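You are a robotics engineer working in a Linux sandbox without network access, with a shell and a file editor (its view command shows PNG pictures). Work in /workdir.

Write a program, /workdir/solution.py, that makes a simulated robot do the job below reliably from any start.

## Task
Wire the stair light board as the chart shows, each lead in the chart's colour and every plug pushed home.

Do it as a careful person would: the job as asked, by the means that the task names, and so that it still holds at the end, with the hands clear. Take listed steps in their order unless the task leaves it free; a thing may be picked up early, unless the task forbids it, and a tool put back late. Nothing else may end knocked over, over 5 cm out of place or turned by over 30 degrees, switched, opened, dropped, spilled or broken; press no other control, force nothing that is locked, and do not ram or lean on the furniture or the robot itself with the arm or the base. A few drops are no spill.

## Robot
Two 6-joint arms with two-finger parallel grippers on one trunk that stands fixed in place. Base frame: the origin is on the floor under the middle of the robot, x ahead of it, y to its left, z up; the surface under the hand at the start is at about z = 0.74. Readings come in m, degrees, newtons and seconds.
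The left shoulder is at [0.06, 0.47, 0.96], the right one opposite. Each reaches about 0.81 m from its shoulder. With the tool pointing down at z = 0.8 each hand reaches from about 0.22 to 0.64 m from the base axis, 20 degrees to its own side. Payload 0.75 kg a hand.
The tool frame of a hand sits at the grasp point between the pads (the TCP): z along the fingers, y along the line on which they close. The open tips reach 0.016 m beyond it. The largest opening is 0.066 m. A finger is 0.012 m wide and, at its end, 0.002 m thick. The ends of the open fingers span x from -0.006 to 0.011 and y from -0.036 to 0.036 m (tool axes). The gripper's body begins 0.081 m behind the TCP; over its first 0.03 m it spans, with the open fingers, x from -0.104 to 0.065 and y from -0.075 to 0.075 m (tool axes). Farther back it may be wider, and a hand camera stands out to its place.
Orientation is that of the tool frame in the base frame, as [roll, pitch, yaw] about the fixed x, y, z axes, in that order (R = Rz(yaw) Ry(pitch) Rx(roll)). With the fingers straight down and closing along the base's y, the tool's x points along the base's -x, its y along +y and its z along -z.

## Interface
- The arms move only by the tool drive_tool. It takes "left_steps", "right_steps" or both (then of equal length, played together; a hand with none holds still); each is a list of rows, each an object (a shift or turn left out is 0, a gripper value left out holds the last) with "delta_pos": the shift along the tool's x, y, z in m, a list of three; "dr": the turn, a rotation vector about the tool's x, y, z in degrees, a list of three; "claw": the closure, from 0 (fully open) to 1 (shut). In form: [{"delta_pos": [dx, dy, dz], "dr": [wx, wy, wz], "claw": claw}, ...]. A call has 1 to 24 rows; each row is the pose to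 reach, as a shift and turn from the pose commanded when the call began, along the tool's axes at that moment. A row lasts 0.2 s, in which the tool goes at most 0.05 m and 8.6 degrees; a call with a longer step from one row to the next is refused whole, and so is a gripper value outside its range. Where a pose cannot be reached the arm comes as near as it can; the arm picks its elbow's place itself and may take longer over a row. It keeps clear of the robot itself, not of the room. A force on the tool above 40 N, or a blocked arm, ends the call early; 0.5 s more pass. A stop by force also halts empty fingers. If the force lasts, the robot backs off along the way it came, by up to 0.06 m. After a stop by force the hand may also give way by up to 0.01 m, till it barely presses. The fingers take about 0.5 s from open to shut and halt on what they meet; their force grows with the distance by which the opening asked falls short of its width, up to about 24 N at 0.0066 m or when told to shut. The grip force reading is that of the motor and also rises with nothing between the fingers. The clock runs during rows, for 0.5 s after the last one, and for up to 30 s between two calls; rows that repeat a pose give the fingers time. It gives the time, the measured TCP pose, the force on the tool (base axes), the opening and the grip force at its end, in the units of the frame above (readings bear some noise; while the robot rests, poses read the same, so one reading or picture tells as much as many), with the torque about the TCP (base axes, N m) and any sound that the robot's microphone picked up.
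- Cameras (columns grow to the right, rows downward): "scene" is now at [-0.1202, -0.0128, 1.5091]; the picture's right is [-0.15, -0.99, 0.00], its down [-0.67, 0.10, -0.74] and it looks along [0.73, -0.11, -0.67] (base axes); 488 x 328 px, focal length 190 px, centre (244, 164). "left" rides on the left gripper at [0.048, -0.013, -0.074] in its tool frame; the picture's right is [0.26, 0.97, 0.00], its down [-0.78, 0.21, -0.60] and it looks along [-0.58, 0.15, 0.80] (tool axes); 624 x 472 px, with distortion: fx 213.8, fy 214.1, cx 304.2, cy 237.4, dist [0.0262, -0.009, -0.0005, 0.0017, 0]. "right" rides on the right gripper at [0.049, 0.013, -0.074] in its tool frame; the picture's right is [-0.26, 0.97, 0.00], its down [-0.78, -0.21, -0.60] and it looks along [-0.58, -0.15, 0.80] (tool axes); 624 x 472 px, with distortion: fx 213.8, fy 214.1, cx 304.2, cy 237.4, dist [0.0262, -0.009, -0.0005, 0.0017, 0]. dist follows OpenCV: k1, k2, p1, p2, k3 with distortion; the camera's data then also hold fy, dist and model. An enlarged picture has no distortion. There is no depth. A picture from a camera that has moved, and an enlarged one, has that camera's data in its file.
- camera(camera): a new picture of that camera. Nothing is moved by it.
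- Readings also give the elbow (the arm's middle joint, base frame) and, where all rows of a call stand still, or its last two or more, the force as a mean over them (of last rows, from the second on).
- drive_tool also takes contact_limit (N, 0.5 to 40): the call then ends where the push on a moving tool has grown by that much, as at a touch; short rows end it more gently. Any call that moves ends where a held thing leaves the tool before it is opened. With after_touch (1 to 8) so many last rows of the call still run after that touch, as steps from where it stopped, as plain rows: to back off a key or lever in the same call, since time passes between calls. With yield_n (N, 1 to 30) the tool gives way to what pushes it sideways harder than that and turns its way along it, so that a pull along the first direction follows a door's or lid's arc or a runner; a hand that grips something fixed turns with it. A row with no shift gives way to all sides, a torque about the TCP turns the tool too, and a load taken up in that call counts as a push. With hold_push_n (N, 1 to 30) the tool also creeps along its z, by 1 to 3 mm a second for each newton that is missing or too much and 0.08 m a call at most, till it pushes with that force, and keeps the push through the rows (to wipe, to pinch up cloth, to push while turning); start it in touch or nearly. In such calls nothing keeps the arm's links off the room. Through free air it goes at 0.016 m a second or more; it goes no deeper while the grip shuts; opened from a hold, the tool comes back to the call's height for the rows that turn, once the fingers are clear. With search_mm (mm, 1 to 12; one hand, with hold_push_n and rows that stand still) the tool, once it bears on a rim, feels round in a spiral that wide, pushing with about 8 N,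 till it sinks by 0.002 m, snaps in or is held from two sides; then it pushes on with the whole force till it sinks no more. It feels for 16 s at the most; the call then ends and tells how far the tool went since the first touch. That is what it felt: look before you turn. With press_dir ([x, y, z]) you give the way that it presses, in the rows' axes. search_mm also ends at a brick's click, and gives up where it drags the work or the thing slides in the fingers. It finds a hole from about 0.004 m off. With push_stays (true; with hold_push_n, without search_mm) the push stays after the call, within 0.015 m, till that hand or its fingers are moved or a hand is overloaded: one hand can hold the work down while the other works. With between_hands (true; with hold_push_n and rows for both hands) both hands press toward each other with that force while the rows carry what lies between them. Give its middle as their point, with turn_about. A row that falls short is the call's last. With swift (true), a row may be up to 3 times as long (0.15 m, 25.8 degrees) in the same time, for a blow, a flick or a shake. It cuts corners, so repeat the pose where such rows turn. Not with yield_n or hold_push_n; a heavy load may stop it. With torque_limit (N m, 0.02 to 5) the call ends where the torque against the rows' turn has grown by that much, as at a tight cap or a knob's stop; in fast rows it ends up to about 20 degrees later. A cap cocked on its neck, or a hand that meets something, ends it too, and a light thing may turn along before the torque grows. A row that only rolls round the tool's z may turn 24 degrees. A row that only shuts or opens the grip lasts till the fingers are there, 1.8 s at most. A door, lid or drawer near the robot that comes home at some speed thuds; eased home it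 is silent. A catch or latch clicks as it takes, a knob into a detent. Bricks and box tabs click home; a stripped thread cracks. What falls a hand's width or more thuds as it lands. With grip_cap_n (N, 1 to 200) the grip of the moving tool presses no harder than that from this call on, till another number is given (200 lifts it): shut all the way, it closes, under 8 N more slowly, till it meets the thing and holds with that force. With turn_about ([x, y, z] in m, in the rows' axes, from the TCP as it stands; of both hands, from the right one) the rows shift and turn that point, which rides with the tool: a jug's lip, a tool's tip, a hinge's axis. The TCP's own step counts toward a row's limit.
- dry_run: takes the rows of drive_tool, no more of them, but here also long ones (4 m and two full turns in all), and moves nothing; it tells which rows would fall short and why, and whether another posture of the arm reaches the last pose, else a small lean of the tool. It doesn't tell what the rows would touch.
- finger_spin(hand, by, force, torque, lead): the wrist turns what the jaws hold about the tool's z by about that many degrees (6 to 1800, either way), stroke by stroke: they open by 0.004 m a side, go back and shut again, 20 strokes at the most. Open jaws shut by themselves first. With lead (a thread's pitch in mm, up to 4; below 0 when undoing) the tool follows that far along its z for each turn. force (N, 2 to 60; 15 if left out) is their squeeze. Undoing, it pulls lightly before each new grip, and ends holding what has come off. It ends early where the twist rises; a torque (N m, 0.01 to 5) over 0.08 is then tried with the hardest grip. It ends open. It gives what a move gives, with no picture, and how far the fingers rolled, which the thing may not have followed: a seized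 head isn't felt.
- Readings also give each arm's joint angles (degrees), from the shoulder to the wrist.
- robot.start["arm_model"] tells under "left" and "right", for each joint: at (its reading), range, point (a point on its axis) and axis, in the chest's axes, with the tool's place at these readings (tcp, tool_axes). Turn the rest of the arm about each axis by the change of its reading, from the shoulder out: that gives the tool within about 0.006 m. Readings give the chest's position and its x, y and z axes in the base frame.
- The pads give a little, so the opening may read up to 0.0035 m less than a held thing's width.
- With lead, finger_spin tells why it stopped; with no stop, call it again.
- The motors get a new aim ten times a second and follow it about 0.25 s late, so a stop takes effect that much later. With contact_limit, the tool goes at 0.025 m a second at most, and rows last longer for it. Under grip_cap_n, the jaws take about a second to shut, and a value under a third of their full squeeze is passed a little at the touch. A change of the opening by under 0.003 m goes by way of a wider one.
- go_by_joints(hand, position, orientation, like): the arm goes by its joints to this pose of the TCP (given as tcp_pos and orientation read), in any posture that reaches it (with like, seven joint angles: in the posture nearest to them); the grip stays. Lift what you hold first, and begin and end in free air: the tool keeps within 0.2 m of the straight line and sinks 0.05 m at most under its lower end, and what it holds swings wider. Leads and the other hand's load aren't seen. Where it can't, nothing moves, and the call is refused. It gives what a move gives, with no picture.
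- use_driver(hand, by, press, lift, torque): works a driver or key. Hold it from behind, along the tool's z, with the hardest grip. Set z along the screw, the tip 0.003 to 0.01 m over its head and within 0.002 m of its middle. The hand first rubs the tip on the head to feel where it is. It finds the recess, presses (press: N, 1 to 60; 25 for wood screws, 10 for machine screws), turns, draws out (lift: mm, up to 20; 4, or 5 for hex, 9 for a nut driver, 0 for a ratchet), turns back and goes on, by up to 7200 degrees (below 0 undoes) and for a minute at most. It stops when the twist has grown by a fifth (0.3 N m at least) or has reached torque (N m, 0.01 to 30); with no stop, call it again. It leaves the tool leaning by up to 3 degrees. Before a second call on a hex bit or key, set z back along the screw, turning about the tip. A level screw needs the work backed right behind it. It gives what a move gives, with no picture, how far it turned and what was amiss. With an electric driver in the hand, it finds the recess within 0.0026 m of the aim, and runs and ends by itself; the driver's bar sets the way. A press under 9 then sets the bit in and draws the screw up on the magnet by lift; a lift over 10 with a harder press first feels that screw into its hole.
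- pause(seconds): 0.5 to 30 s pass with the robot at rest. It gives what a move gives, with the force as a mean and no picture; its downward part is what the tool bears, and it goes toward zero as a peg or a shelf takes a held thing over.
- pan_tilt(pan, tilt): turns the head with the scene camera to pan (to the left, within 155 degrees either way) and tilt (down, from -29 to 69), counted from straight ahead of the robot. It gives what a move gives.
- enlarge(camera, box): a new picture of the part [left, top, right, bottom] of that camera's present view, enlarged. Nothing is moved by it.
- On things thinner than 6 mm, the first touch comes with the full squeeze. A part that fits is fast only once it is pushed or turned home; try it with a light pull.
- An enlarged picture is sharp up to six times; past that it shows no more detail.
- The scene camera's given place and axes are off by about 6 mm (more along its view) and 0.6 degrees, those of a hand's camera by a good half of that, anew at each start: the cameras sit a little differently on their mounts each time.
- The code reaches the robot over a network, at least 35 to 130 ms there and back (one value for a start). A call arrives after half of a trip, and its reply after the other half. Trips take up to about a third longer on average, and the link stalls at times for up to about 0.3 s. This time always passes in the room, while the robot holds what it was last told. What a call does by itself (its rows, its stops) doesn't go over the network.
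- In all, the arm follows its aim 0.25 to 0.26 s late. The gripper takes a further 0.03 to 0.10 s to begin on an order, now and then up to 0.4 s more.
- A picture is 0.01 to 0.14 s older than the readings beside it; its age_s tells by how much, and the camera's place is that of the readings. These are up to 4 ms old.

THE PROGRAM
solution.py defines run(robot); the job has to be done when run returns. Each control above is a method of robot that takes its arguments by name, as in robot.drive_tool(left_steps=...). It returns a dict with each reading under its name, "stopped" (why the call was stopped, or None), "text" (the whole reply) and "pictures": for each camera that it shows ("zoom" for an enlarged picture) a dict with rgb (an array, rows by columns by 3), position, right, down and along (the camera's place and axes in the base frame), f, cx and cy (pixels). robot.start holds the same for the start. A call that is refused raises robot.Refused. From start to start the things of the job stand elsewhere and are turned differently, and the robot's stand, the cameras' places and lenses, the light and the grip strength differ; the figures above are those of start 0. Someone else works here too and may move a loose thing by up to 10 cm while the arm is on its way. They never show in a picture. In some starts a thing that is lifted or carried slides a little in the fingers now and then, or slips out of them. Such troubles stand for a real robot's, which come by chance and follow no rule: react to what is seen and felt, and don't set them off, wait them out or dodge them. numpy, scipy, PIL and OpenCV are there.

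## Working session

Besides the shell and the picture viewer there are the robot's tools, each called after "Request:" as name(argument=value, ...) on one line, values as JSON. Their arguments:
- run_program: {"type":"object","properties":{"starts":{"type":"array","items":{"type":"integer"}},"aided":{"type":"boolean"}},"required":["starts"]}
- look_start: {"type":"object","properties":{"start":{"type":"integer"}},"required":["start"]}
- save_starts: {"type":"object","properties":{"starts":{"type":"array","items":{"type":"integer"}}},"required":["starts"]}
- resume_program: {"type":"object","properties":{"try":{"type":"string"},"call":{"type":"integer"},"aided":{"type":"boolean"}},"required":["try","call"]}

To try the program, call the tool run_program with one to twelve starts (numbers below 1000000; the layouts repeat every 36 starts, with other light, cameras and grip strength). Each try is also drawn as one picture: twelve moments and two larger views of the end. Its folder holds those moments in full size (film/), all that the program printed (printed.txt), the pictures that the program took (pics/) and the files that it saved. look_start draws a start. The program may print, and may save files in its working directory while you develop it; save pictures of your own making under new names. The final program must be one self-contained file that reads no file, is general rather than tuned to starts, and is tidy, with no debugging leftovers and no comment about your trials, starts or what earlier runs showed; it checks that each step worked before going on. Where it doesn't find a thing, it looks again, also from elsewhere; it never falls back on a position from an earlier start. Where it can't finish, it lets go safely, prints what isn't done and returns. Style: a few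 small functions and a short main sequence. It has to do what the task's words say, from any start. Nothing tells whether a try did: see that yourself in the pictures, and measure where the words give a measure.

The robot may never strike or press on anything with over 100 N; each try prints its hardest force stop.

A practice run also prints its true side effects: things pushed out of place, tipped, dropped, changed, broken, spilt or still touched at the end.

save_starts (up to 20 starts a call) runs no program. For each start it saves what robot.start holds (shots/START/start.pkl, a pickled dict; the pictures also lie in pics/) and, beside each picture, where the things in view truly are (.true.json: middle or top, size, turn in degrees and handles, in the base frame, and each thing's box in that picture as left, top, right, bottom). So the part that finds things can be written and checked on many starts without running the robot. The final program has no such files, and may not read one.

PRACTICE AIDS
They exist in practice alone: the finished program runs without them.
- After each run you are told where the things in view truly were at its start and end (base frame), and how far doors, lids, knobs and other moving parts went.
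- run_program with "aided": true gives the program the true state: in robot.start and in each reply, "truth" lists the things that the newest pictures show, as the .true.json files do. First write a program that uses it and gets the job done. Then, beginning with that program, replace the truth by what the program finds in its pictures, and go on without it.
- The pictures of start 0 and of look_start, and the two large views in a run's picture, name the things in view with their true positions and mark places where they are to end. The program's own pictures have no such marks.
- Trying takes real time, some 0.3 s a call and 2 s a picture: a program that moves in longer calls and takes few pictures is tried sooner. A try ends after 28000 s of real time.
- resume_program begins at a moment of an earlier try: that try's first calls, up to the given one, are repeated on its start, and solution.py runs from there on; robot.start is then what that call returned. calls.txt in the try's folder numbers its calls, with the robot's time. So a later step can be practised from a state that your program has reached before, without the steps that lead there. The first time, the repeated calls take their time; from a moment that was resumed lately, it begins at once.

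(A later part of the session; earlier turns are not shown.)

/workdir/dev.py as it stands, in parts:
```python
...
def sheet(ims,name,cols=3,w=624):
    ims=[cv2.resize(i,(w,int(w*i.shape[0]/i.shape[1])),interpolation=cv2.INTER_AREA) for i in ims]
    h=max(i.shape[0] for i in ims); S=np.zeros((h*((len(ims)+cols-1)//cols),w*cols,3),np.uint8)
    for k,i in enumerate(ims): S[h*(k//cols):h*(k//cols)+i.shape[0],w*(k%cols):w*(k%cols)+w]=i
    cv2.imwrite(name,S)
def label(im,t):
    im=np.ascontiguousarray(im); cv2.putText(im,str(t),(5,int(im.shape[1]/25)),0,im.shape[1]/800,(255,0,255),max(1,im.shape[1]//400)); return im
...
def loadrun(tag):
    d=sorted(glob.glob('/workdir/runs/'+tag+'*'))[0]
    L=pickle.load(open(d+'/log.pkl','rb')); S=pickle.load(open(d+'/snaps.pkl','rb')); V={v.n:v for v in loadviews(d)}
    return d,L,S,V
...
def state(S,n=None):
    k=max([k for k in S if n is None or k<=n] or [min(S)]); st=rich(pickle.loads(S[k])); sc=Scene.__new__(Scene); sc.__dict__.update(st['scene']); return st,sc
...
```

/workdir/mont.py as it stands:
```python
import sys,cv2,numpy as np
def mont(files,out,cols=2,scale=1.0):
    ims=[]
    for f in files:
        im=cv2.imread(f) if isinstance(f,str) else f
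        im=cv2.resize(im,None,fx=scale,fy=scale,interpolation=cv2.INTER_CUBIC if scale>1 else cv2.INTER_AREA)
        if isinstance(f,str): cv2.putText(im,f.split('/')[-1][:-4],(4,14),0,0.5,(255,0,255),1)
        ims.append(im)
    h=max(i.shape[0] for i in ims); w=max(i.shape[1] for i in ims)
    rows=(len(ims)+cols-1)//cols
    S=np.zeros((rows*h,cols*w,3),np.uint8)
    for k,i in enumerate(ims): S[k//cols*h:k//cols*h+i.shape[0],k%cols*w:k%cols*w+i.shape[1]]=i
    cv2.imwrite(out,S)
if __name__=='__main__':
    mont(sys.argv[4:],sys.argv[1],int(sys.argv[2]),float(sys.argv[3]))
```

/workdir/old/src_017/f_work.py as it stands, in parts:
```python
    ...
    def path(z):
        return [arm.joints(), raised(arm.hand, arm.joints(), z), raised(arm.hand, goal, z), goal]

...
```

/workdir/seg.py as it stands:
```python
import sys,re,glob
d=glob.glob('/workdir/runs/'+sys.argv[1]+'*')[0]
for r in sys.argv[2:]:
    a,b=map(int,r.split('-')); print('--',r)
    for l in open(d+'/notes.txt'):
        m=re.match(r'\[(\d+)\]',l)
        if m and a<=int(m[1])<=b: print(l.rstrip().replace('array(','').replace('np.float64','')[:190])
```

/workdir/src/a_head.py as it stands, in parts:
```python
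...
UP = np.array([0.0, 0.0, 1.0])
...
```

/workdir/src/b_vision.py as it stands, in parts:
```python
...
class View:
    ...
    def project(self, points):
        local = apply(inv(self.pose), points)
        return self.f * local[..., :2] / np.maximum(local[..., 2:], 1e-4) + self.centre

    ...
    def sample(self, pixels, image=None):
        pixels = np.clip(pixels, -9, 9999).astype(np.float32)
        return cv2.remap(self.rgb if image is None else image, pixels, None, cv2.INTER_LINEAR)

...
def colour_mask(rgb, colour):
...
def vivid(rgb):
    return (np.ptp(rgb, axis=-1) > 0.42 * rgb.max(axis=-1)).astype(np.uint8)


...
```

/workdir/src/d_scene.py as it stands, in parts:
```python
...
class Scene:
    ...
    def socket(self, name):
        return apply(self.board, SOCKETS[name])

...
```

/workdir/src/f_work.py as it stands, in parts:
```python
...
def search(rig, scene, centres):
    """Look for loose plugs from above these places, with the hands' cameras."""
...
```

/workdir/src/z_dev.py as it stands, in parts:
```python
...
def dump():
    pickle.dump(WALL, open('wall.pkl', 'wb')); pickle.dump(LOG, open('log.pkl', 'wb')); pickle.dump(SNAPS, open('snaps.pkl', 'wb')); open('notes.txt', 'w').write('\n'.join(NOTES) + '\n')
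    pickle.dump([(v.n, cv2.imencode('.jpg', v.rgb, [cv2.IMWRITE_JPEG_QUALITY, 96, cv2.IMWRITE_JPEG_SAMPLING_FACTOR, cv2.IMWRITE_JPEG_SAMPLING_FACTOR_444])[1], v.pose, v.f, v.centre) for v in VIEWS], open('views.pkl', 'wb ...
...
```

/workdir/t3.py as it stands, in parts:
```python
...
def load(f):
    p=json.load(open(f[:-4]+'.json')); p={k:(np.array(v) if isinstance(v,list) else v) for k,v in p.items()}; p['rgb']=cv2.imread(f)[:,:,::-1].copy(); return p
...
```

```bash
cd /workdir; python3 seg.py 041_start314 60-200 | cut -c1-190
```

```text
-- 60-200
[61] hang ([[[  35.,  -13., -184.])]], 'mate side', (-474.1), 'trail', (108.0))
[66] side overview [ 6.2 -0.3 14. ] th 73 piv [ 4.6 -2.2] [0.95 0.95] 0.73 [0.2 0.7 0.1]
[66] sure
[66] held [ 6.3 -0.3 13.8] th 72 piv [ 4.6 -2. ] [0.93] TRUE d[ 6. -9.  2.] z0.811 tilt 16/17
[66] socket [-0.7  0.9  1.4] tip [-1.3 -2.9  8.5]
[67] over [-0.2  1.4  3.3] [-0.6 -0.8 -0. ]
[68] set in [ 1.8  2.1 -0.4] TRUE d[ 8. -9.  2.] z0.801 tilt 16/17
[69] set in [ 2.4  2.1 -0.8] TRUE d[ 8. -9.  2.] z0.801 tilt 16/17
[70] set in [ 0.3 -1.2 -3.6] TRUE d[ 8. -9.  2.] z0.798 tilt 15/17
[75] vaulted 0.9
[78] held [ 3.9 -0.4 14.4] th 54 piv [ 3.4 -2.3] [0.72] TRUE d[ 7. -7.  2.] z0.795 tilt 1/2
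[78] stood [ 2.2  0.6 -8.6] 2.0
[79] push 1 [ 1.6  0.5 23.6] 8.8 [-6.9, -3.0, 7.9] TRUE d[ 8. -7.  1.] z0.795 tilt 1/1
[80] push 4 [ 1.8  0.4 22.8] 9.6 [-4.5, -3.9, 9.2] TRUE d[ 9. -7.  1.] z0.794 tilt 1/1
[81] push 8 [ 1.8  0.2 21.4] 11.1 [1.5, 2.0, 9.8] TRUE d[ 8. -8.  1.] z0.792 tilt 1/1
[82] push 11 [ 1.9  0.  19.1] 13.3 [-2.1, -0.7, 14.2] TRUE d[ 9. -8.  1.] z0.790 tilt 1/1
[83] push 14 [ 2.2 -0.2 19. ] 13.4 [0.7, 0.0, 19.9] TRUE d[ 9. -8.  1.] z0.790 tilt 1/1
[84] push 17 [ 2.2 -0.5 19.2] 13.2 [-1.2, -1.2, 22.6] TRUE d[ 8. -8.  1.] z0.790 tilt 2/1
[85] push 20 [ 2.3 -0.4 19.2] 13.3 [-3.4, -3.6, 25.9] TRUE d[ 9. -8.  1.] z0.790 tilt 2/1
[86] push 23 [ 2.4 -0.4 19.1] 13.3 [-0.8, -1.2, 27.5] TRUE d[ 8. -8.  1.] z0.790 tilt 2/1
[89] held [ 4.  -0.4 14.6] th 55 piv [ 3.7 -2.5] [0.69] TRUE d[ 7. -8.  2.] z0.790 tilt 2/1
[89] pushed False 13.6
[93] standing [-0.1  0.3] 0.72 0.91 gap 3.5 TRUE d[ 5. -8.  2.] z0.792 tilt 1/1
[98] board 0.96 0.0
[101] snap 11 loose 1 standing 0 home t 132.9
[101] PRESS 0.2 right [ 0.574 -0.08   0.792] th40 g90 (0.2)
[104] standing [0.3 0.5] 0.55 0.88 gap 3.4 TRUE d[ 7. -9.  2.] z0.792 tilt 1/2
[110] at grasp [ 1.7  1.7 -0.6]
[111] gripped 0.0105 [ 4.7  0.  13.9] th 40 piv [ 4.  -0.5]
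[112] push 1 [ 0.4 -0.3 22.8] 10.2 [2.4, 0.4, 8.3] TRUE d[ 8. -9.  2.] z0.791 tilt 1/1
[113] push 4 [ 0.5 -0.4 22.4] 10.6 [-0.1, 0.8, 12.0] TRUE d[ 8. -9.  2.] z0.791 tilt 1/1
[114] push 8 [ 0.9 -0.5 21.8] 11.2 [-9.0, -7.1, 16.5] TRUE d[ 8. -9.  2.] z0.790 tilt 1/1
[115] push 11 [ 1.  -0.5 21.7] 11.3 [-10.2, -8.1, 18.6] TRUE d[ 7. -9.  2.] z0.790 tilt 1/1
[116] push 14 [ 1.3 -0.4 21.6] 11.4 [-6.9, -4.7, 22.7] TRUE d[ 8. -9.  2.] z0.790 tilt 1/1
[117] push 17 [ 1.5 -0.4 21.6] 11.3 [-6.6, -5.7, 24.4] TRUE d[ 8. -9.  2.] z0.790 tilt 1/1
[118] push 20 [ 1.9  0.3 21.1] 11.9 [-4.9, -3.0, 26.1] TRUE d[ 8. -9.  1.] z0.790 tilt 2/0
[119] HEARD snap
[119] push 23 [ 1.9  0.1 20.6] 12.3 [-5.4, -6.1, 27.4] TRUE d[  8. -10.   1.] z0.790 tilt 2/0
[120] pushed True 12.6
[124] standing [0.5 0.7] 0.58 0.88 gap 2.5 TRUE d[ 8. -9.  2.] z0.791 tilt 3/2
[124] TROUBLE the plug in upstairs 1 did not go home
[129] board 0.96 0.0
[132] snap 11 loose 1 standing 0 home t 164.1
[132] PRESS 0.3 right [ 0.574 -0.08   0.792] th40 g90 (0.3)
[135] standing [0.6 0.4] 0.62 0.85 gap 2.4 TRUE d[ 8. -9.  2.] z0.791 tilt 3/3
[139] at grasp [ 0.9 -0.1 -0.1]
[140] gripped 0.0102 [ 5.5  0.  13.8] th 40 piv [4.5 0.2]
[141] push 1 [ 0.6 -0.2 22.8] 10.6 [-6.8, -5.1, 9.0] TRUE d[ 8. -9.  1.] z0.791 tilt 2/1
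[142] push 4 [ 0.8 -0.1 22.7] 10.7 [-4.0, -3.6, 13.5] TRUE d[ 8. -9.  1.] z0.791 tilt 2/1
[143] push 8 [ 1.4  0.2 23. ] 10.4 [-7.1, -6.5, 15.9] TRUE d[ 9. -8.  2.] z0.791 tilt 1/1
[144] push 11 [ 1.8  0.3 22.7] 10.7 [-5.0, -3.9, 18.3] TRUE d[ 8. -8.  1.] z0.791 tilt 1/1
[145] push 14 [ 1.8  0.3 22.5] 10.9 [2.2, 2.3, 20.6] TRUE d[ 8. -8.  1.] z0.791 tilt 1/1
[146] push 17 [ 1.7  0.2 21.7] 11.8 [0.3, 0.3, 23.2] TRUE d[ 8. -8.  1.] z0.790 tilt 1/1
[147] push 20 [ 2.1 -0.1 21.3] 12.2 [-4.4, -2.7, 26.8] TRUE d[ 8. -9.  1.] z0.790 tilt 1/1
[148] push 23 [ 2.2 -0.1 21.2] 12.3 [-1.8, -2.2, 29.6] TRUE d[ 9. -9.  1.] z0.790 tilt 2/1
[151] held [ 5.7 -0.2 12.9] th 40 piv [3.9 0.9] [0.62] TRUE d[ 7. -9.  2.] z0.790 tilt 2/1
[151] pushed False 11.7
[155] standing [0.6 0.8] 0.63 0.86 gap 3.3 TRUE d[ 7. -9.  1.] z0.792 tilt 2/2
[155] TROUBLE the plug in upstairs 1 did not go home
[160] board 0.96 0.0
[163] snap 11 loose 1 standing 0 home t 194.9
[163] PRESS 0.3 right [ 0.574 -0.08   0.792] th40 g90 (0.3)
[166] standing [0.3 0.4] 0.57 0.92 gap 3.3 TRUE d[ 6. -9.  1.] z0.792 tilt 2/1
[170] at grasp [ 0.3 -0.2  0.9]
[171] gripped 0.0104 [ 6.1  0.  13.7] th 40 piv [4.8 0.7]
[172] push 1 [ 0.8 -1.  23.8] 10.0 [-5.0, -5.5, 8.3] TRUE d[  7. -10.   1.] z0.792 tilt 1/1
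[173] push 4 [ 1.1 -0.8 23.7] 10.0 [-11.1, -8.0, 11.9] TRUE d[  7. -10.   1.] z0.792 tilt 1/1
[174] push 8 [ 1.4 -0.8 22.4] 11.4 [-4.9, -5.1, 18.0] TRUE d[ 8. -9.  2.] z0.790 tilt 1/1
[175] push 11 [ 1.8 -0.5 22.3] 11.4 [-9.5, -7.8, 18.8] TRUE d[ 8. -9.  2.] z0.790 tilt 2/1
[176] push 14 [ 1.8 -0.5 22.2] 11.5 [-10.0, -8.3, 24.2] TRUE d[ 8. -9.  2.] z0.790 tilt 1/1
[177] push 17 [ 2.  -0.3 22.3] 11.5 [-10.7, -6.8, 25.4] TRUE d[ 8. -9.  2.] z0.790 tilt 2/1
[178] push 20 [ 2.  -0.4 22.2] 11.5 [-10.9, -6.7, 26.7] TRUE d[ 8. -9.  2.] z0.790 tilt 1/1
[179] push 23 [ 2.1 -0.6 22.1] 11.6 [-1.3, -2.3, 29.2] TRUE d[ 8. -9.  1.] z0.790 tilt 2/1
[182] side overview [ 5.5 -0.2 14.5] th 50 piv [ 4.8 -1.1] [0.59 0.26] 0.62 [1.  0.1 0.1]
[182] side overview [ 5.1 -0.5 16.2] th 46 piv [ 5.8 -2.2] [0.74 0.23] 0.62 [1.  0.1 0.1]
[182] wide [ 6.3 -0.1 13.6] th 41 piv [4.8 0.9] 0.55 -> [ 6.3 -0.3 15.8] th 33 piv [6.5 0.4] 0.69
[182] held [ 6.3 -0.1 13.6] th 41 piv [4.8 0.9] [0.55] TRUE d[ 7. -9.  2.] z0.790 tilt 2/1
[182] pushed False 11.7
[186] standing [0.3 0.4] 0.57 0.89 gap 3.0 TRUE d[ 6. -9.  2.] z0.791 tilt 2/1
[186] TROUBLE the plug in upstairs 1 did not go home
[191] board 0.96 0.0
[194] snap 11 loose 1 standing 0 home t 230.7
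[194] PRESS 0.5 right [ 0.574 -0.08   0.792] th50 g90 (0.5)
[198] standing [0.1 0.7] 0.57 0.91 gap 2.9 TRUE d[ 6. -9.  2.] z0.791 tilt 2/2
```

```bash
cd /workdir; cat dev.py | head -70; python3 seg.py 041_start314 200-300 | cut -c1-160
```

```text
import json,pickle,glob,sys,os,time
for _f in sorted(glob.glob('/workdir/src/[a-h]_*.py')): exec(compile(open(_f).read(),_f,'exec'))
from mont import mont
np.set_printoptions(precision=4,suppress=True,linewidth=200)
def loadpic(f):
    p=json.load(open(f[:-4]+'.json')); p={k:(np.array(v) if isinstance(v,list) else v) for k,v in p.items()}; p['rgb']=cv2.imread(f)[:,:,::-1].copy(); return p
def loadview(f):
    p=loadpic(f); return View(p,camera_pose(p))
def draw(view,plugs,k=2,im=None):
    if im is None: im=cv2.resize(view.rgb[:,:,::-1],None,fx=k,fy=k,interpolation=cv2.INTER_CUBIC)
    for plug in plugs:
        o,n=silhouette(view,plug); px=view.project(plug.middle+o)
        for u in np.r_[px,view.project(plug.tip[None]),view.project((plug.middle-plug.way*(BODY/2+0.01))[None])]:
            if np.abs(u).max()<5000: cv2.circle(im,tuple(np.round((u+0.5)*k-0.5).astype(int)),1,(0,255,0),-1)
    return im
def loadviews(d):
    out=[]
    for n,j,pose,f,c in pickle.load(open(d+'/views.pkl','rb')):
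        v=View.__new__(View); v.rgb=cv2.imdecode(j,1); v.pose=pose; v.f=f; v.centre=c; v.n=n; out.append(v)
    return out
def sheet(ims,name,cols=3,w=624):
    ims=[cv2.resize(i,(w,int(w*i.shape[0]/i.shape[1])),interpolation=cv2.INTER_AREA) for i in ims]
    h=max(i.shape[0] for i in ims); S=np.zeros((h*((len(ims)+cols-1)//cols),w*cols,3),np.uint8)
    for k,i in enumerate(ims): S[h*(k//cols):h*(k//cols)+i.shape[0],w*(k%cols):w*(k%cols)+w]=i
    cv2.imwrite(name,S)
def label(im,t):
    im=np.ascontiguousarray(im); cv2.putText(im,str(t),(5,int(im.shape[1]/25)),0,im.shape[1]/800,(255,0,255),max(1,im.shape[1]//400)); return im
def jac(hand,q):
    P=forward(hand,q); J=np.zeros((6,6))
    for j in range(6):
        Q=forward(hand,q+1e-5*np.eye(6)[j]); J[:3,j]=(Q[:3,3]-P[:3,3])/1e-5; J[3:,j]=turn_of(Q[:3,:3]@P[:3,:3].T)/1e-5
    return J
def rpose(r,h): return frame(r[h+'_tcp_pos'],Rotation.from_euler('xyz',r[h+'_orientation'],degrees=True).as_matrix())

def toolpose(d,n,hand,snapf):
    st=pickle.load(open(snapf,'rb'))['arms'][hand]; L=pickle.load(open(d+'/log.pkl','rb'))
    r=[l[2] for l in L[:n] if hand+'_tcp_pos' in l[2]][-1]; q=np.radians(np.delete(r[hand+'_joint angles'],2))
    return forward(hand,q+st['offsets'])@inv(forward(hand,q))@rpose(r,hand)
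def loadrun(tag):
    d=sorted(glob.glob('/workdir/runs/'+tag+'*'))[0]
    L=pickle.load(open(d+'/log.pkl','rb')); S=pickle.load(open(d+'/snaps.pkl','rb')); V={v.n:v for v in loadviews(d)}
    return d,L,S,V
def rich(x):
    if isinstance(x, tuple): return tuple(map(rich, x[1])) if x[0] == 'tuple' else globals()[x[0]](*map(rich, x[1]))
    if isinstance(x, list): return [rich(y) for y in x]
    if isinstance(x, dict): return {k: rich(v) for k, v in x.items()}
    return x
def state(S,n=None):
    k=max([k for k in S if n is None or k<=n] or [min(S)]); st=rich(pickle.loads(S[k])); sc=Scene.__new__(Scene); sc.__dict__.update(st['scene']); return st,sc
def tool_of(st,L,v):
    h=L[v.n-1][1]['camera']; a=st['arms'][h]; return h,v.pose@inv(a['camera']@a['mount'])
-- 200-300
[202] at grasp [ 0.6 -0.8 -0.7]
[203] gripped 0.0105 [ 5.8  0.  14. ] th 50 piv [ 4.8 -0.5]
[204] push 1 [ 1.   0.1 23. ] 10.8 [-7.8, -7.9, 10.1] TRUE d[ 7. -8.  1.] z0.791 tilt 2/1
[205] push 4 [ 1.4  0.5 22.9] 10.9 [-9.7, -6.9, 13.9] TRUE d[ 7. -9.  1.] z0.791 tilt 3/1
[206] push 8 [ 1.5  0.4 22.9] 10.8 [-1.1, -2.0, 14.3] TRUE d[ 7. -9.  1.] z0.791 tilt 3/1
[207] push 11 [ 1.2  0.3 22.4] 11.4 [-1.1, -1.1, 16.1] TRUE d[ 8. -9.  1.] z0.791 tilt 2/1
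[208] push 14 [ 1.3 -0.1 21.1] 12.6 [-3.0, -3.3, 18.8] TRUE d[ 8. -9.  0.] z0.790 tilt 1/1
[209] push 17 [ 1.5  0.2 20.4] 13.4 [-3.9, -4.9, 22.7] TRUE d[ 8. -8. -0.] z0.790 tilt 1/1
[210] push 20 [ 1.5  0.1 20. ] 13.8 [-1.1, -0.1, 25.5] TRUE d[ 8. -9. -1.] z0.790 tilt 1/1
[211] push 23 [ 1.6  0.  19.9] 13.9 [-7.2, -5.7, 30.2] TRUE d[ 8. -9. -1.] z0.790 tilt 1/1
[214] held [ 4.4 -0.1 12.6] th 50 piv [ 2.8 -0.4] [0.63] TRUE d[ 7. -9.  2.] z0.790 tilt 1/1
[214] pushed False 11.9
[218] standing [-0.2  0.7] 0.6 0.9 gap 3.7 TRUE d[ 6. -8.  2.] z0.792 tilt 1/2
[218] TROUBLE the plug in upstairs 1 did not go home
[223] board 0.96 0.0
[226] snap 11 loose 1 standing 0 home t 264.7
[226] PRESS 0.5 right [ 0.574 -0.08   0.792] th50 g90 (0.5)
[229] standing [0.6 0.7] 0.7 0.82 gap 3.9 TRUE d[ 6. -9.  2.] z0.792 tilt 1/1
[234] at grasp [ 2.4  0.2 -2.6]
[235] gripped 0.0105 [ 2.7  0.  14.5] th 49 piv [ 2.8 -2.9]
[236] push 1 [ 0.5 -0.4 22.2] 9.6 [-6.4, -4.4, 7.8] TRUE d[  7. -10.   2.] z0.792 tilt 0/1
[237] push 4 [ 1.4  0.3 21.8] 9.9 [-4.4, -3.7, 10.5] TRUE d[ 8. -9.  1.] z0.792 tilt 2/1
[238] push 8 [ 1.2 -0.1 20.9] 10.9 [-3.4, -2.9, 12.3] TRUE d[  8. -10.   1.] z0.791 tilt 2/1
[239] push 11 [ 1.9  0.1 20.2] 11.6 [-5.4, -3.8, 18.2] TRUE d[  7. -10.   0.] z0.791 tilt 3/1
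[240] push 14 [ 2.1 -0.  19.7] 12.1 [-6.5, -5.2, 22.0] TRUE d[  7. -10.  -0.] z0.791 tilt 3/1
[241] push 17 [ 1.8 -0.4 18.9] 12.8 [-2.3, -2.5, 22.2] TRUE d[  8. -10.  -1.] z0.791 tilt 2/1
[242] push 20 [ 1.9 -0.6 18.5] 13.2 [-4.6, -4.4, 24.9] TRUE d[ 8. -9. -0.] z0.790 tilt 2/1
[243] push 23 [ 1.  -1.4 13.9] 17.9 [1.2, 0.9, 24.1] TRUE d[  8. -10.  -4.] z0.789 tilt 2/1
[246] held [-0.7 -0.1 11.7] th 49 piv [-1.6 -2.9] [0.84] TRUE d[  7. -10.   1.] z0.789 tilt 2/1
[246] pushed False 13.5
[250] standing [-0.   0.1] 0.73 0.92 gap 0.3 TRUE d[ 7. -9.  1.] z0.789 tilt 1/0
[255] board 0.97 0.0
[258] snap 11 loose 1 standing 1 home t 295.3
[258] LANDED ([46.5, 23.7,  6. ]), (69.5), (-95.0))
[258] LAY AGAIN 5.9 right [ 0.574 -0.08   0.792] th40 g90 (0.2) -> upstairs 1 b40 sw15 (5.7) L[ 20. -17.]
[261] standing [0.4 0.6] 0.73 0.81 gap 0.3 TRUE d[ 8. -8.  1.] z0.789 tilt 1/2
[263] at grasp [ 0.9 -0.1 -0.5]
[264] gripped 0.0107 [ 5.1  0.  13.8] th 40 piv [ 4.2 -0.2]
[265] pull 2 [-0.1 -0.   0.3] [10.3, 8.4, -11.2]
[266] pull 5 [-0.1 -0.1  0.3] [12.0, 8.6, -13.4]
[267] pull 8 [-0.4  0.   0.8] [9.8, 6.5, -14.8]
[268] pull 11 [-0.3 -0.   1.1] [10.7, 8.3, -17.0]
[269] pull 14 [-0.2  0.1  1.1] [9.4, 6.7, -18.6]
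[270] pull 17 [-0.2  0.1  1.3] [12.3, 10.2, -19.7]
[271] pull 20 [-0.4  0.3  2.4] [10.6, 7.5, -22.1]
[272] pull 23 [0.  0.3 3. ] [10.4, 8.9, -24.2]
[273] pull 26 [0.1 0.4 3.3] [8.9, 6.0, -25.0]
[274] pull 29 [0.3 1.  3.9] [17.6, 13.0, -26.7]
[275] pull 32 [1.6 1.7 6. ] [13.1, 9.2, -27.1]
[276] pull 35 [2.1 2.2 6.9] [21.3, 16.3, -29.6]
[277] STOPPED stopped in row 1 (right hand): the arm was blocked; the commanded pose is now the measured one
[277] pull 38 [2.8 1.8 7.4] [0.0, -0.3, 0.2]
[278] STOPPED stopped in row 5 (right hand): the force on the tool passed its limit at 40 N (the readings are from after the stop); the commanded pose is now th
[278] HEARD pop
[278] pull 41 [10.4  8.4 20.6] [3.4, 3.6, -0.7]
[282] hang ([[[  38.,    6., -189.])]], 'mate side', (0.0), 'trail', (108.0))
[286] side look [ 5.7 -0.4 15. ] th 50 piv [ 5.3 -1.4] [0.95 0.77] 1.0 [-0.1  0.9  0.2]
[286] sure
[286] held [ 5.8 -0.4 14.7] th 50 piv [ 5.2 -1.2] [0.95] TRUE d[ 7. -8.  2.] z0.811 tilt 9/10
[286] socket [0.2 0.7 0.9] tip [-3.6 -3.7  8.8]
[289] over [0.1 1.3 1. ] [-0.6 -0.8 -0. ]
[290] set in [ 1.1 -0.6 -2.3] TRUE d[ 8. -9.  1.] z0.800 tilt 9/10
[291] set in [ 0.9 -0.8 -3.5] TRUE d[ 8. -9.  1.] z0.799 tilt 9/10
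[295] vaulted -1.1
[297] side look [ 4.5 -0.4 14.8] th 38 piv [ 4.7 -1.1] [0.68 0.81] 1.0 [0.1 0.7 0.2]
[297] sure
[297] held [ 4.2 -0.6 15.8] th 38 piv [ 5.3 -1.9] [0.71] TRUE d[ 8. -7.  1.] z0.794 tilt 3/2
[297] stood [ 1.3 -0.  -9.4] 2.0
[298] push 1 [ 0.8 -0.7 24.8] 9.4 [-8.1, -5.2, 6.1] TRUE d[ 9. -8.  0.] z0.794 tilt 3/2
[299] push 4 [ 1.5 -0.7 23.9] 10.4 [-7.4, -6.3, 11.5] TRUE d[ 9. -9. -0.] z0.794 tilt 3/1
[300] HEARD snap
[300] push 8 [ 1.7 -0.3 19.5] 14.7 [-2.8, -2.8, 11.5] TRUE d[ 9. -8.  0.] z0.789 tilt 2/1
```

```bash
cd /workdir; cat > t80.py <<'E'
exec(open('dev.py').read())
ims=[]
for a in sys.argv[1:]:
    tag,ns=a.split(':'); d,L,S,V=loadrun(tag)
    for n in map(int,ns.split(',')):
        k=max(m for m in V if m<=n); ims.append(label(V[k].rgb[:,:,::-1].copy(),tag[4:]+' %d'%k))
sheet(ims,'v/a.png',3,560)
E
python3 t80.py 041_start314:89,93,124,186,229,250 041_start320:300,306,312,313,314,317; python3 seg.py 041_start320 261-330 | cut -c1-160
```

```text
-- 261-330
[261] snap 8 loose 4 standing 4 home t 360.1
[261] PLAN 3.4 left [0.326 0.412 0.746] th70 g0 (0.3) -> supply L b50 sw-30 (2.6) L[17. 20.]
[264] locate [-1.9  0.2 -1.6] [-0.99 -0.13 -0.01] 0.95 TRUE d[-3. -2. -2.] z0.746 tilt 90/89
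[268] at grasp [ 0.7 -0.1  0.2]
[269] gripped 0.0108 [ 6.3  0.  14.3] th 70 piv [ 4.9 -2.3]
[272] hang ([[[  33.,   -5., -192.])]], 'mate side', (41.7), 'trail', (72.0))
[278] side overview [ 6.1  0.4 13.7] th 74 piv [ 4.3 -2.1] [0.74 0.73] 0.93 [ 0.3 -0.7  0. ]
[278] sure
[278] held [ 6.2  0.3 13.4] th 73 piv [ 4.4 -1.7] [0.74] TRUE d[-3. -1. -1.] z0.812 tilt 21/24
[278] socket [ 0.7 -0.7 -0.5] tip [ 1.   3.4 12.4]
[281] over [-0.6 -1.3  2.1] [ 0.  1. -0.]
[282] set in [ 1.9 -1.8  0.7] TRUE d[-2. -1. -2.] z0.801 tilt 21/23
[283] set in [ 1.8 -1.7  0.6] TRUE d[-2. -1. -2.] z0.801 tilt 21/23
[284] set in [ 1.  -0.6  0.6] TRUE d[-2. -1. -1.] z0.800 tilt 21/23
[290] vaulted -1.4
[293] side overview [ 0.4  0.3 10.5] th 48 piv [-1.6 -1.4] [0.79 0.7 ] 0.63 [ 0.3 -0.6  0. ]
[293] sure
[293] held [ 0.4  0.3 10.5] th 48 piv [-1.5 -1.4] [0.79] TRUE d[-4. -1. -2.] z0.797 tilt 2/2
[293] stood [ 0.6  0.7 -5.7] 2.0
[294] push 1 [ 0.9  0.9 20.4] 7.0 [-4.9, 7.2, 6.4] TRUE d[-2. -2. -1.] z0.795 tilt 1/1
[295] push 4 [ 1.   0.4 18.4] 9.0 [-5.7, 8.4, 10.7] TRUE d[-2. -1. -1.] z0.793 tilt 1/1
[296] push 8 [ 1.1  0.4 16.6] 10.8 [-3.3, 6.9, 12.9] TRUE d[-2. -1. -2.] z0.792 tilt 1/1
[297] push 11 [ 0.9 -0.7 15.9] 11.5 [-5.2, 8.7, 18.2] TRUE d[-2. -2. -2.] z0.791 tilt 1/1
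[298] push 14 [ 0.8 -1.2 15.5] 12.0 [-3.2, 7.9, 21.3] TRUE d[-2. -2. -2.] z0.791 tilt 3/1
[299] push 17 [ 0.9 -1.2 15.2] 12.3 [-0.8, 4.1, 23.5] TRUE d[-2. -2. -2.] z0.791 tilt 3/1
[300] push 20 [ 0.8 -1.2 15. ] 12.5 [-3.3, 6.6, 26.4] TRUE d[-2. -2. -3.] z0.791 tilt 3/1
[301] HEARD snap
[301] push 23 [ 0.5 -1.4 14.1] 13.4 [-3.4, 6.4, 29.7] TRUE d[-2. -2. -2.] z0.790 tilt 3/1
[302] pushed True 13.6
[306] standing [ 0.1 -0.3] 0.67 0.74 gap 2.6 TRUE d[-3. -2. -2.] z0.791 tilt 2/3
[311] board 0.88 0.0
[314] snap 6 loose 6 standing 4 home t 431.9
[314] PRESS 1.0 left [0.285 0.117 0.79 ] th30 g90 (1.0)
[317] standing [ 0.1 -0.5] 0.52 0.09 gap -4.8 TRUE d[-7. -6.  1.] z0.782 tilt 90/5
[317] TROUBLE the red plug was not made out in its socket
[322] board 0.88 0.0
[325] snap 6 loose 6 standing 4 home t 445.1
[325] PRESS 1.1 left [0.285 0.117 0.79 ] th35 g90 (1.1)
[328] standing [ 0.8 -0.1] 0.52 0.09 gap -10.5 TRUE d[-6. -6. -5.] z0.782 tilt 90/3
[328] TROUBLE the red plug was not made out in its socket
```

View /workdir/v/a.png

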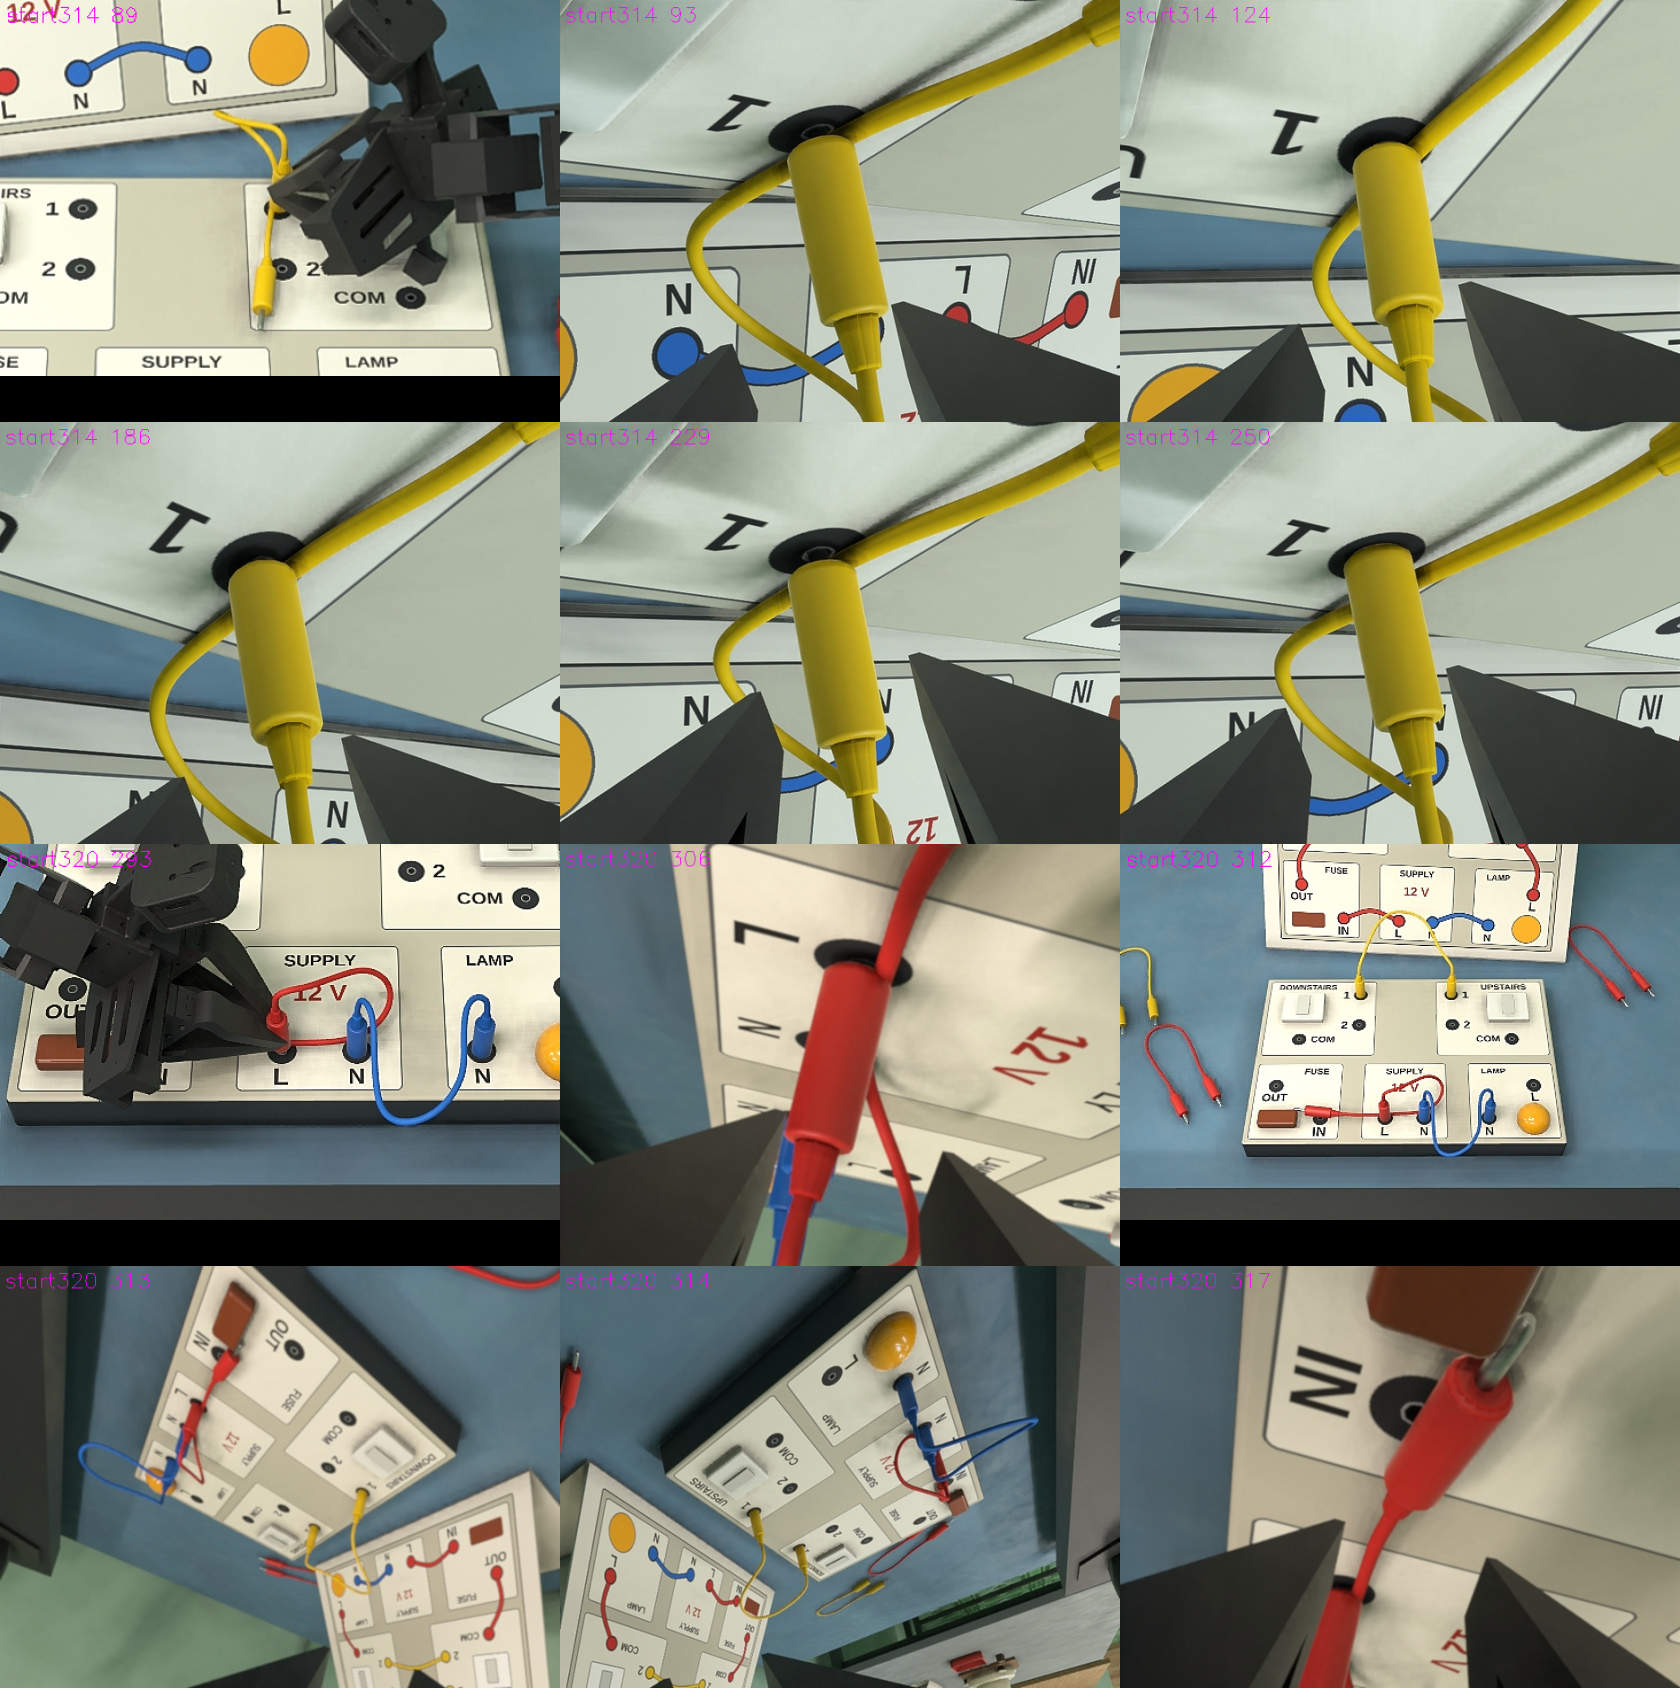

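```bash
cd /workdir; ls runs | tr '\n' ' ' | fold -w 200; cat > t81.py <<'E'
import re,glob,numpy as np
rows=[]
for f in sorted(glob.glob('runs/0[34]*/notes.txt')):
    plan=None
    for l in open(f):
        m=re.search(r'-> (.*?) b(\d+) sw(\S+) .* L\[\s*(\S+?)\s+(\S+?)\s*\]',l)
        if m: plan=(m[1],int(m[2]),float(m[4]),float(m[5]), 'left' in l, 'LAY' in l); tr=None
        m=re.search(r"'trail', np.float64\((\S+?)\)",l)
        if m: tr=float(m[1])
        m=re.search(r'\[(\d+)\] LANDED \(array\(\[\s*(\S+?)\s*,\s*(\S+?)\s*,.*?float64\((\S+?)\).*?float64\((\S+?)\)',l)
        if m and plan and tr is not None:
            rows.append((f[5:-10],int(m[1]),plan,tr,float(m[2]),float(m[3]),float(m[4]),float(m[5]))); plan=None
print(len(rows))
for lo,hi in ((0,20),(20,40),(40,60),(60,80),(80,100),(100,181)):
    r=[x for x in rows if lo<=abs(x[3])<hi]
    e=np.array([np.hypot(x[4]-x[2][2],x[5]-x[2][3]) for x in r]); d=np.array([x[6] for x in r])
    print(lo,hi,len(r),'err',np.percentile(e,[50,90]).round(),'dist',np.percentile(d,[5,25,50,90]).round(),'n<80',(d<80).sum())
for x in rows:
    if x[6]<80: print(x)
E
python3 t81.py
```

```text
004_start0 005_start0 006_start16 007_start1 007_start2 007_start3 007_start4 008_start22 008_start5 008_start6 009_start6 010_start6 011_start6 012_start6 013_start6 014_start6 015_start6 016_start6 
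017_start6 018_start0 018_start7 018_start8 019_start7 020_start7 021_start0 021_start16 021_start22 021_start6 021_start7 021_start8 022_start22 022_start8 023_start0 023_start16 023_start22 023_star
t8 024_start10 024_start12 024_start19 024_start25 024_start29 024_start33 025_start10 026_start11 026_start14 026_start17 026_start20 026_start26 026_start27 026_start31 026_start35 026_start9 027_st
art27 028_start27 029_start17 030_start13 030_start15 030_start18 030_start21 030_start23 030_start24 030_start28 030_start30 030_start32 030_start34 031_start20 031_start21 031_start23 031_start27 03
2_start32 033_start56 033_start68 034_start36 034_start39 034_start41 034_start43 034_start45 034_start47 034_start52 034_start55 034_start58 034_start62 034_start63 034_start71 035_start63 036_start1
19 036_start127 036_start135 036_start83 036_start88 036_start91 036_start92 036_start99 037_start124 037_start128 037_start135 037_start171 037_start91 037_start99 038_start155 038_start160 038_start
163 038_start164 038_start207 038_start73 038_start74 038_start76 038_start78 038_start80 038_start84 038_start86 039_start300 039_start301 039_start302 039_start303 039_start304 039_start305 039_star
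t306 039_start307 039_start308 039_start309 039_start310 039_start311 040_start155 040_start163 040_start301 040_start302 040_start304 040_start305 041_start301 041_start312 041_start313 041_start314 
041_start315 041_start316 041_start317 041_start318 041_start319 041_start320 041_start321 041_start322 384
0 20 24 err [ 95. 116.] dist [116. 142. 168. 198.] n<80 0
20 40 38 err [63. 97.] dist [ 75. 121. 141. 191.] n<80 3
40 60 51 err [34. 71.] dist [ 66. 105. 134. 156.] n<80 5
60 80 85 err [25. 51.] dist [ 78. 120. 128. 144.] n<80 5
80 100 122 err [28. 49.] dist [ 63. 112. 119. 142.] n<80 10
100 181 64 err [32. 62.] dist [ 50. 103. 121. 146.] n<80 10
('030_start13', 263, ('lamp N', 55, -15.0, -55.0, False, False), 34.0, 20.7, -98.7, 75.4, -127.0)
('030_start13', 346, ('supply L', 55, -114.0, -20.0, True, False), 101.0, -37.2, -126.1, 49.7, -124.0)
('030_start15', 371, ('supply L', 40, -104.0, -7.0, True, False), 97.0, -64.2, -64.7, 48.6, 175.0)
('030_start18', 260, ('supply N', 35, 62.0, 20.0, False, False), -86.0, 56.7, -73.1, 38.2, 7.0)
('030_start21', 315, ('lamp N', 55, -17.0, -63.0, False, False), 44.0, 34.8, -85.7, 60.6, -151.0)
('030_start21', 486, ('supply L', 50, -119.0, -26.0, True, False), 104.0, -56.2, -100.8, 47.9, -150.0)
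('030_start30', 251, ('downstairs 2', 55, -91.0, -66.0, False, False), 113.0, -97.2, -6.9, 64.5, -131.0)
('030_start30', 440, ('supply L', 55, -101.0, -4.0, True, False), 85.0, -67.3, -44.2, 63.3, 162.0)
('030_start34', 353, ('supply L', 50, -118.0, -25.0, True, False), 90.0, -76.9, -108.9, 59.1, -154.0)
('034_start36', 96, ('upstairs 1', 55, 11.0, -13.0, False, False), 112.0, 30.2, 43.7, 56.1, -99.0)
('034_start47', 180, ('supply N', 30, 23.0, 27.0, False, False), -84.0, 22.0, -10.1, 78.1, 64.0)
('034_start47', 673, ('supply N', 45, -17.0, 20.0, False, False), -94.0, -0.0, -62.2, 34.5, -33.0)
('034_start58', 272, ('supply N', 45, -21.0, 19.0, False, False), -69.0, 12.8, -21.0, 67.9, 88.0)
('034_start62', 121, ('upstairs 1', 55, 20.0, -17.0, False, False), 108.0, 45.1, 18.7, 74.6, -97.0)
('034_start63', 97, ('supply N', 35, -17.0, 20.0, False, False), -75.0, 14.1, -12.1, 76.6, 68.0)
('034_start71', 353, ('supply N', 45, 102.0, -6.0, False, False), -94.0, 67.1, -30.7, 73.2, 12.0)
('036_start127', 94, ('fuse IN', 35, 7.0, -34.0, True, False), 25.0, -68.6, -20.9, 72.4, 84.0)
('037_start91', 95, ('fuse IN', 35, 7.0, -34.0, True, False), 25.0, -121.3, -39.6, 55.4, 126.0)
('037_start91', 183, ('lamp N', 35, 24.0, 3.0, False, False), -41.0, 117.0, -65.7, 31.9, -146.0)
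('038_start155', 562, ('upstairs 2', 35, -55.0, 25.0, False, True), 45.0, 2.5, 15.9, 62.5, -169.0)
('038_start163', 188, ('supply N', 35, 65.0, 18.0, False, False), -104.0, 53.8, -114.5, 41.8, -21.0)
('038_start163', 324, ('supply N', 30, 65.0, 18.0, False, True), -104.0, 46.5, -20.0, 72.6, 70.0)
('038_start163', 501, ('downstairs 2', 50, 54.0, 20.0, True, False), -41.0, -19.8, -13.3, 69.1, -74.0)
('038_start207', 266, ('upstairs 1', 55, -42.0, 35.0, False, False), 75.0, -13.1, 67.8, 75.4, -131.0)
('038_start74', 359, ('supply L', 45, -102.0, -6.0, True, False), 95.0, -64.8, -85.9, 43.3, -176.0)
('038_start84', 398, ('supply L', 50, -106.0, -9.0, True, False), 78.0, -81.9, -82.4, 60.5, -168.0)
('038_start86', 520, ('supply N', 50, -46.0, 5.0, False, False), -50.0, -26.3, -33.4, 73.1, 90.0)
('040_start155', 185, ('supply N', 35, 23.0, 27.0, False, False), -84.0, 22.9, -43.0, 45.4, 44.0)
('040_start301', 434, ('supply L', 55, -115.0, -20.0, True, False), 101.0, -63.0, -95.0, 42.0, -161.0)
('040_start304', 425, ('downstairs 2', 35, 38.0, -19.0, True, True), -63.0, -43.6, -28.2, 73.9, -50.0)
('041_start301', 349, ('supply L', 55, -115.0, -20.0, True, False), 101.0, -75.7, -84.0, 54.2, -178.0)
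('041_start314', 258, ('upstairs 1', 55, 20.0, -17.0, False, False), 108.0, 46.5, 23.7, 69.5, -95.0)
('041_start318', 399, ('supply L', 55, -101.0, -4.0, True, False), 85.0, -81.3, -58.6, 66.4, -161.0)
```

```bash
cd /workdir; cat > t82.py <<'E'
exec(open('dev.py').read())
rows=[]
for d in sorted(glob.glob('runs/04[01]*'))+sorted(glob.glob('runs/03[5-8]*')):
    if not os.path.exists(d+'/views.pkl'): continue
    d,L,S,V=loadrun(os.path.basename(d))
    for n in S:
        st,sc=state(S,n)
        if not all(k in V for k in (n-2,n-1,n)): continue
        views=[V[k] for k in (n-2,n-1,n)]
        for colour,ends in sc.wires:
            for end in ends:
                body = sc.socket(end) + np.outer(np.linspace(0.008, 0.028, 12), UP)
                seen = np.concatenate([view.sample(view.project(body)[None]) for view in views])
                rows.append((os.path.basename(d),n,end,end in sc.standing,colour_mask(seen, colour).mean(axis=1).round(2),((seen.max(axis=2) > 90) > vivid(seen)).mean(axis=1).round(2)))
pickle.dump(rows,open('v/rows82.pkl','wb'))
st=[r for r in rows if r[3]]; em=[r for r in rows if not r[3]]
print(len(st),len(em))
print('standing: max bare hist',np.histogram([r[5].max() for r in st],[0,.01,.1,.2,.3,.5,.8,1.01])[0],'median colour',np.histogram([np.median(r[4]) for r in st],[0,.3,.5,.8,1.01])[0])
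print('empty: max bare hist',np.histogram([r[5].max() for r in em],[0,.01,.1,.2,.3,.5,.8,1.01])[0],'median colour',np.histogram([np.median(r[4]) for r in em],[0,.3,.5,.8,1.01])[0])
for r in sorted(st,key=lambda r:-r[5].max())[:14]: print(r)
for r in sorted(em,key=lambda r:r[5].max())[:8]: print(r)
E
python3 t82.py
```

```text
2433 3519
standing: max bare hist [2201   87   78   28   30    9    0] median colour [   0    0   18 2415]
empty: max bare hist [   0    0    0    0    0   32 3487] median colour [3514    4    1    0]
('038_start164', 350, 'supply N', True, array([1., 0., 1.]), array([0.  , 0.75, 0.  ]))
('038_start164', 393, 'supply N', True, array([1., 0., 1.]), array([0.  , 0.75, 0.  ]))
('037_start128', 282, 'supply N', True, array([1., 0., 1.]), array([0.  , 0.67, 0.  ]))
('038_start164', 259, 'supply N', True, array([1., 0., 1.]), array([0.  , 0.58, 0.  ]))
('040_start301', 403, 'supply N', True, array([1., 0., 1.]), array([0. , 0.5, 0. ]))
('040_start302', 497, 'supply N', True, array([1., 0., 1.]), array([0. , 0.5, 0. ]))
('038_start163', 188, 'supply L', True, array([1., 1., 0.]), array([0. , 0. , 0.5]))
('038_start164', 227, 'supply N', True, array([1., 0., 1.]), array([0. , 0.5, 0. ]))
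('038_start164', 438, 'supply N', True, array([1., 0., 1.]), array([0. , 0.5, 0. ]))
('040_start302', 486, 'supply N', True, array([1., 0., 1.]), array([0.  , 0.42, 0.  ]))
('040_start302', 543, 'supply N', True, array([1., 0., 1.]), array([0.  , 0.42, 0.  ]))
('041_start318', 683, 'upstairs 2', True, array([0.58, 0.58, 1.  ]), array([0.42, 0.25, 0.  ]))
('038_start164', 227, 'supply L', True, array([1., 1., 0.]), array([0.  , 0.  , 0.42]))
('038_start164', 531, 'supply N', True, array([1., 0., 1.]), array([0.  , 0.42, 0.  ]))
('038_start84', 398, 'fuse IN', False, array([0.5 , 1.  , 0.17]), array([0.5 , 0.  , 0.17]))
('040_start155', 95, 'supply N', False, array([0., 0., 0.]), array([0.67, 0.  , 0.67]))
('040_start155', 137, 'supply N', False, array([0., 0., 0.]), array([0.67, 0.  , 0.67]))
('040_start163', 98, 'supply N', False, array([0., 0., 0.]), array([0.67, 0.  , 0.58]))
('040_start163', 142, 'supply N', False, array([0., 0., 0.]), array([0.67, 0.  , 0.67]))
('036_start119', 136, 'supply N', False, array([0., 0., 0.]), array([0.67, 0.08, 0.67]))
('036_start119', 179, 'supply N', False, array([0., 0., 0.]), array([0.67, 0.  , 0.5 ]))
('036_start127', 135, 'supply N', False, array([0., 0., 0.]), array([0.67, 0.25, 0.58]))
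```

```bash
cd /workdir; python3 - <<'E'
import pickle,numpy as np
rows=pickle.load(open('v/rows82.pkl','rb'))
for r in rows:
    if r[0]=='041_start320' and r[2]=='fuse IN' and r[1]>300: print(r)
st=[r for r in rows if r[3]]
print(np.histogram([r[4][0] for r in st],[0,.3,.5,.6,.7,.8,.9,1.01])[0])
E
```

```text
('041_start320', 314, 'fuse IN', True, array([0.83, 1.  , 0.5 ]), array([0.17, 0.  , 0.17]))
('041_start320', 325, 'fuse IN', True, array([0.83, 1.  , 0.5 ]), array([0.17, 0.  , 0.08]))
('041_start320', 336, 'fuse IN', True, array([0.83, 1.  , 0.5 ]), array([0.17, 0.  , 0.08]))
('041_start320', 348, 'fuse IN', True, array([0.83, 1.  , 0.5 ]), array([0.17, 0.  , 0.08]))
('041_start320', 360, 'fuse IN', True, array([0.83, 1.  , 0.67]), array([0.17, 0.  , 0.  ]))
('041_start320', 372, 'fuse IN', True, array([0.83, 1.  , 0.67]), array([0.17, 0.  , 0.  ]))
[   9    0   10   24   12   17 2361]
```

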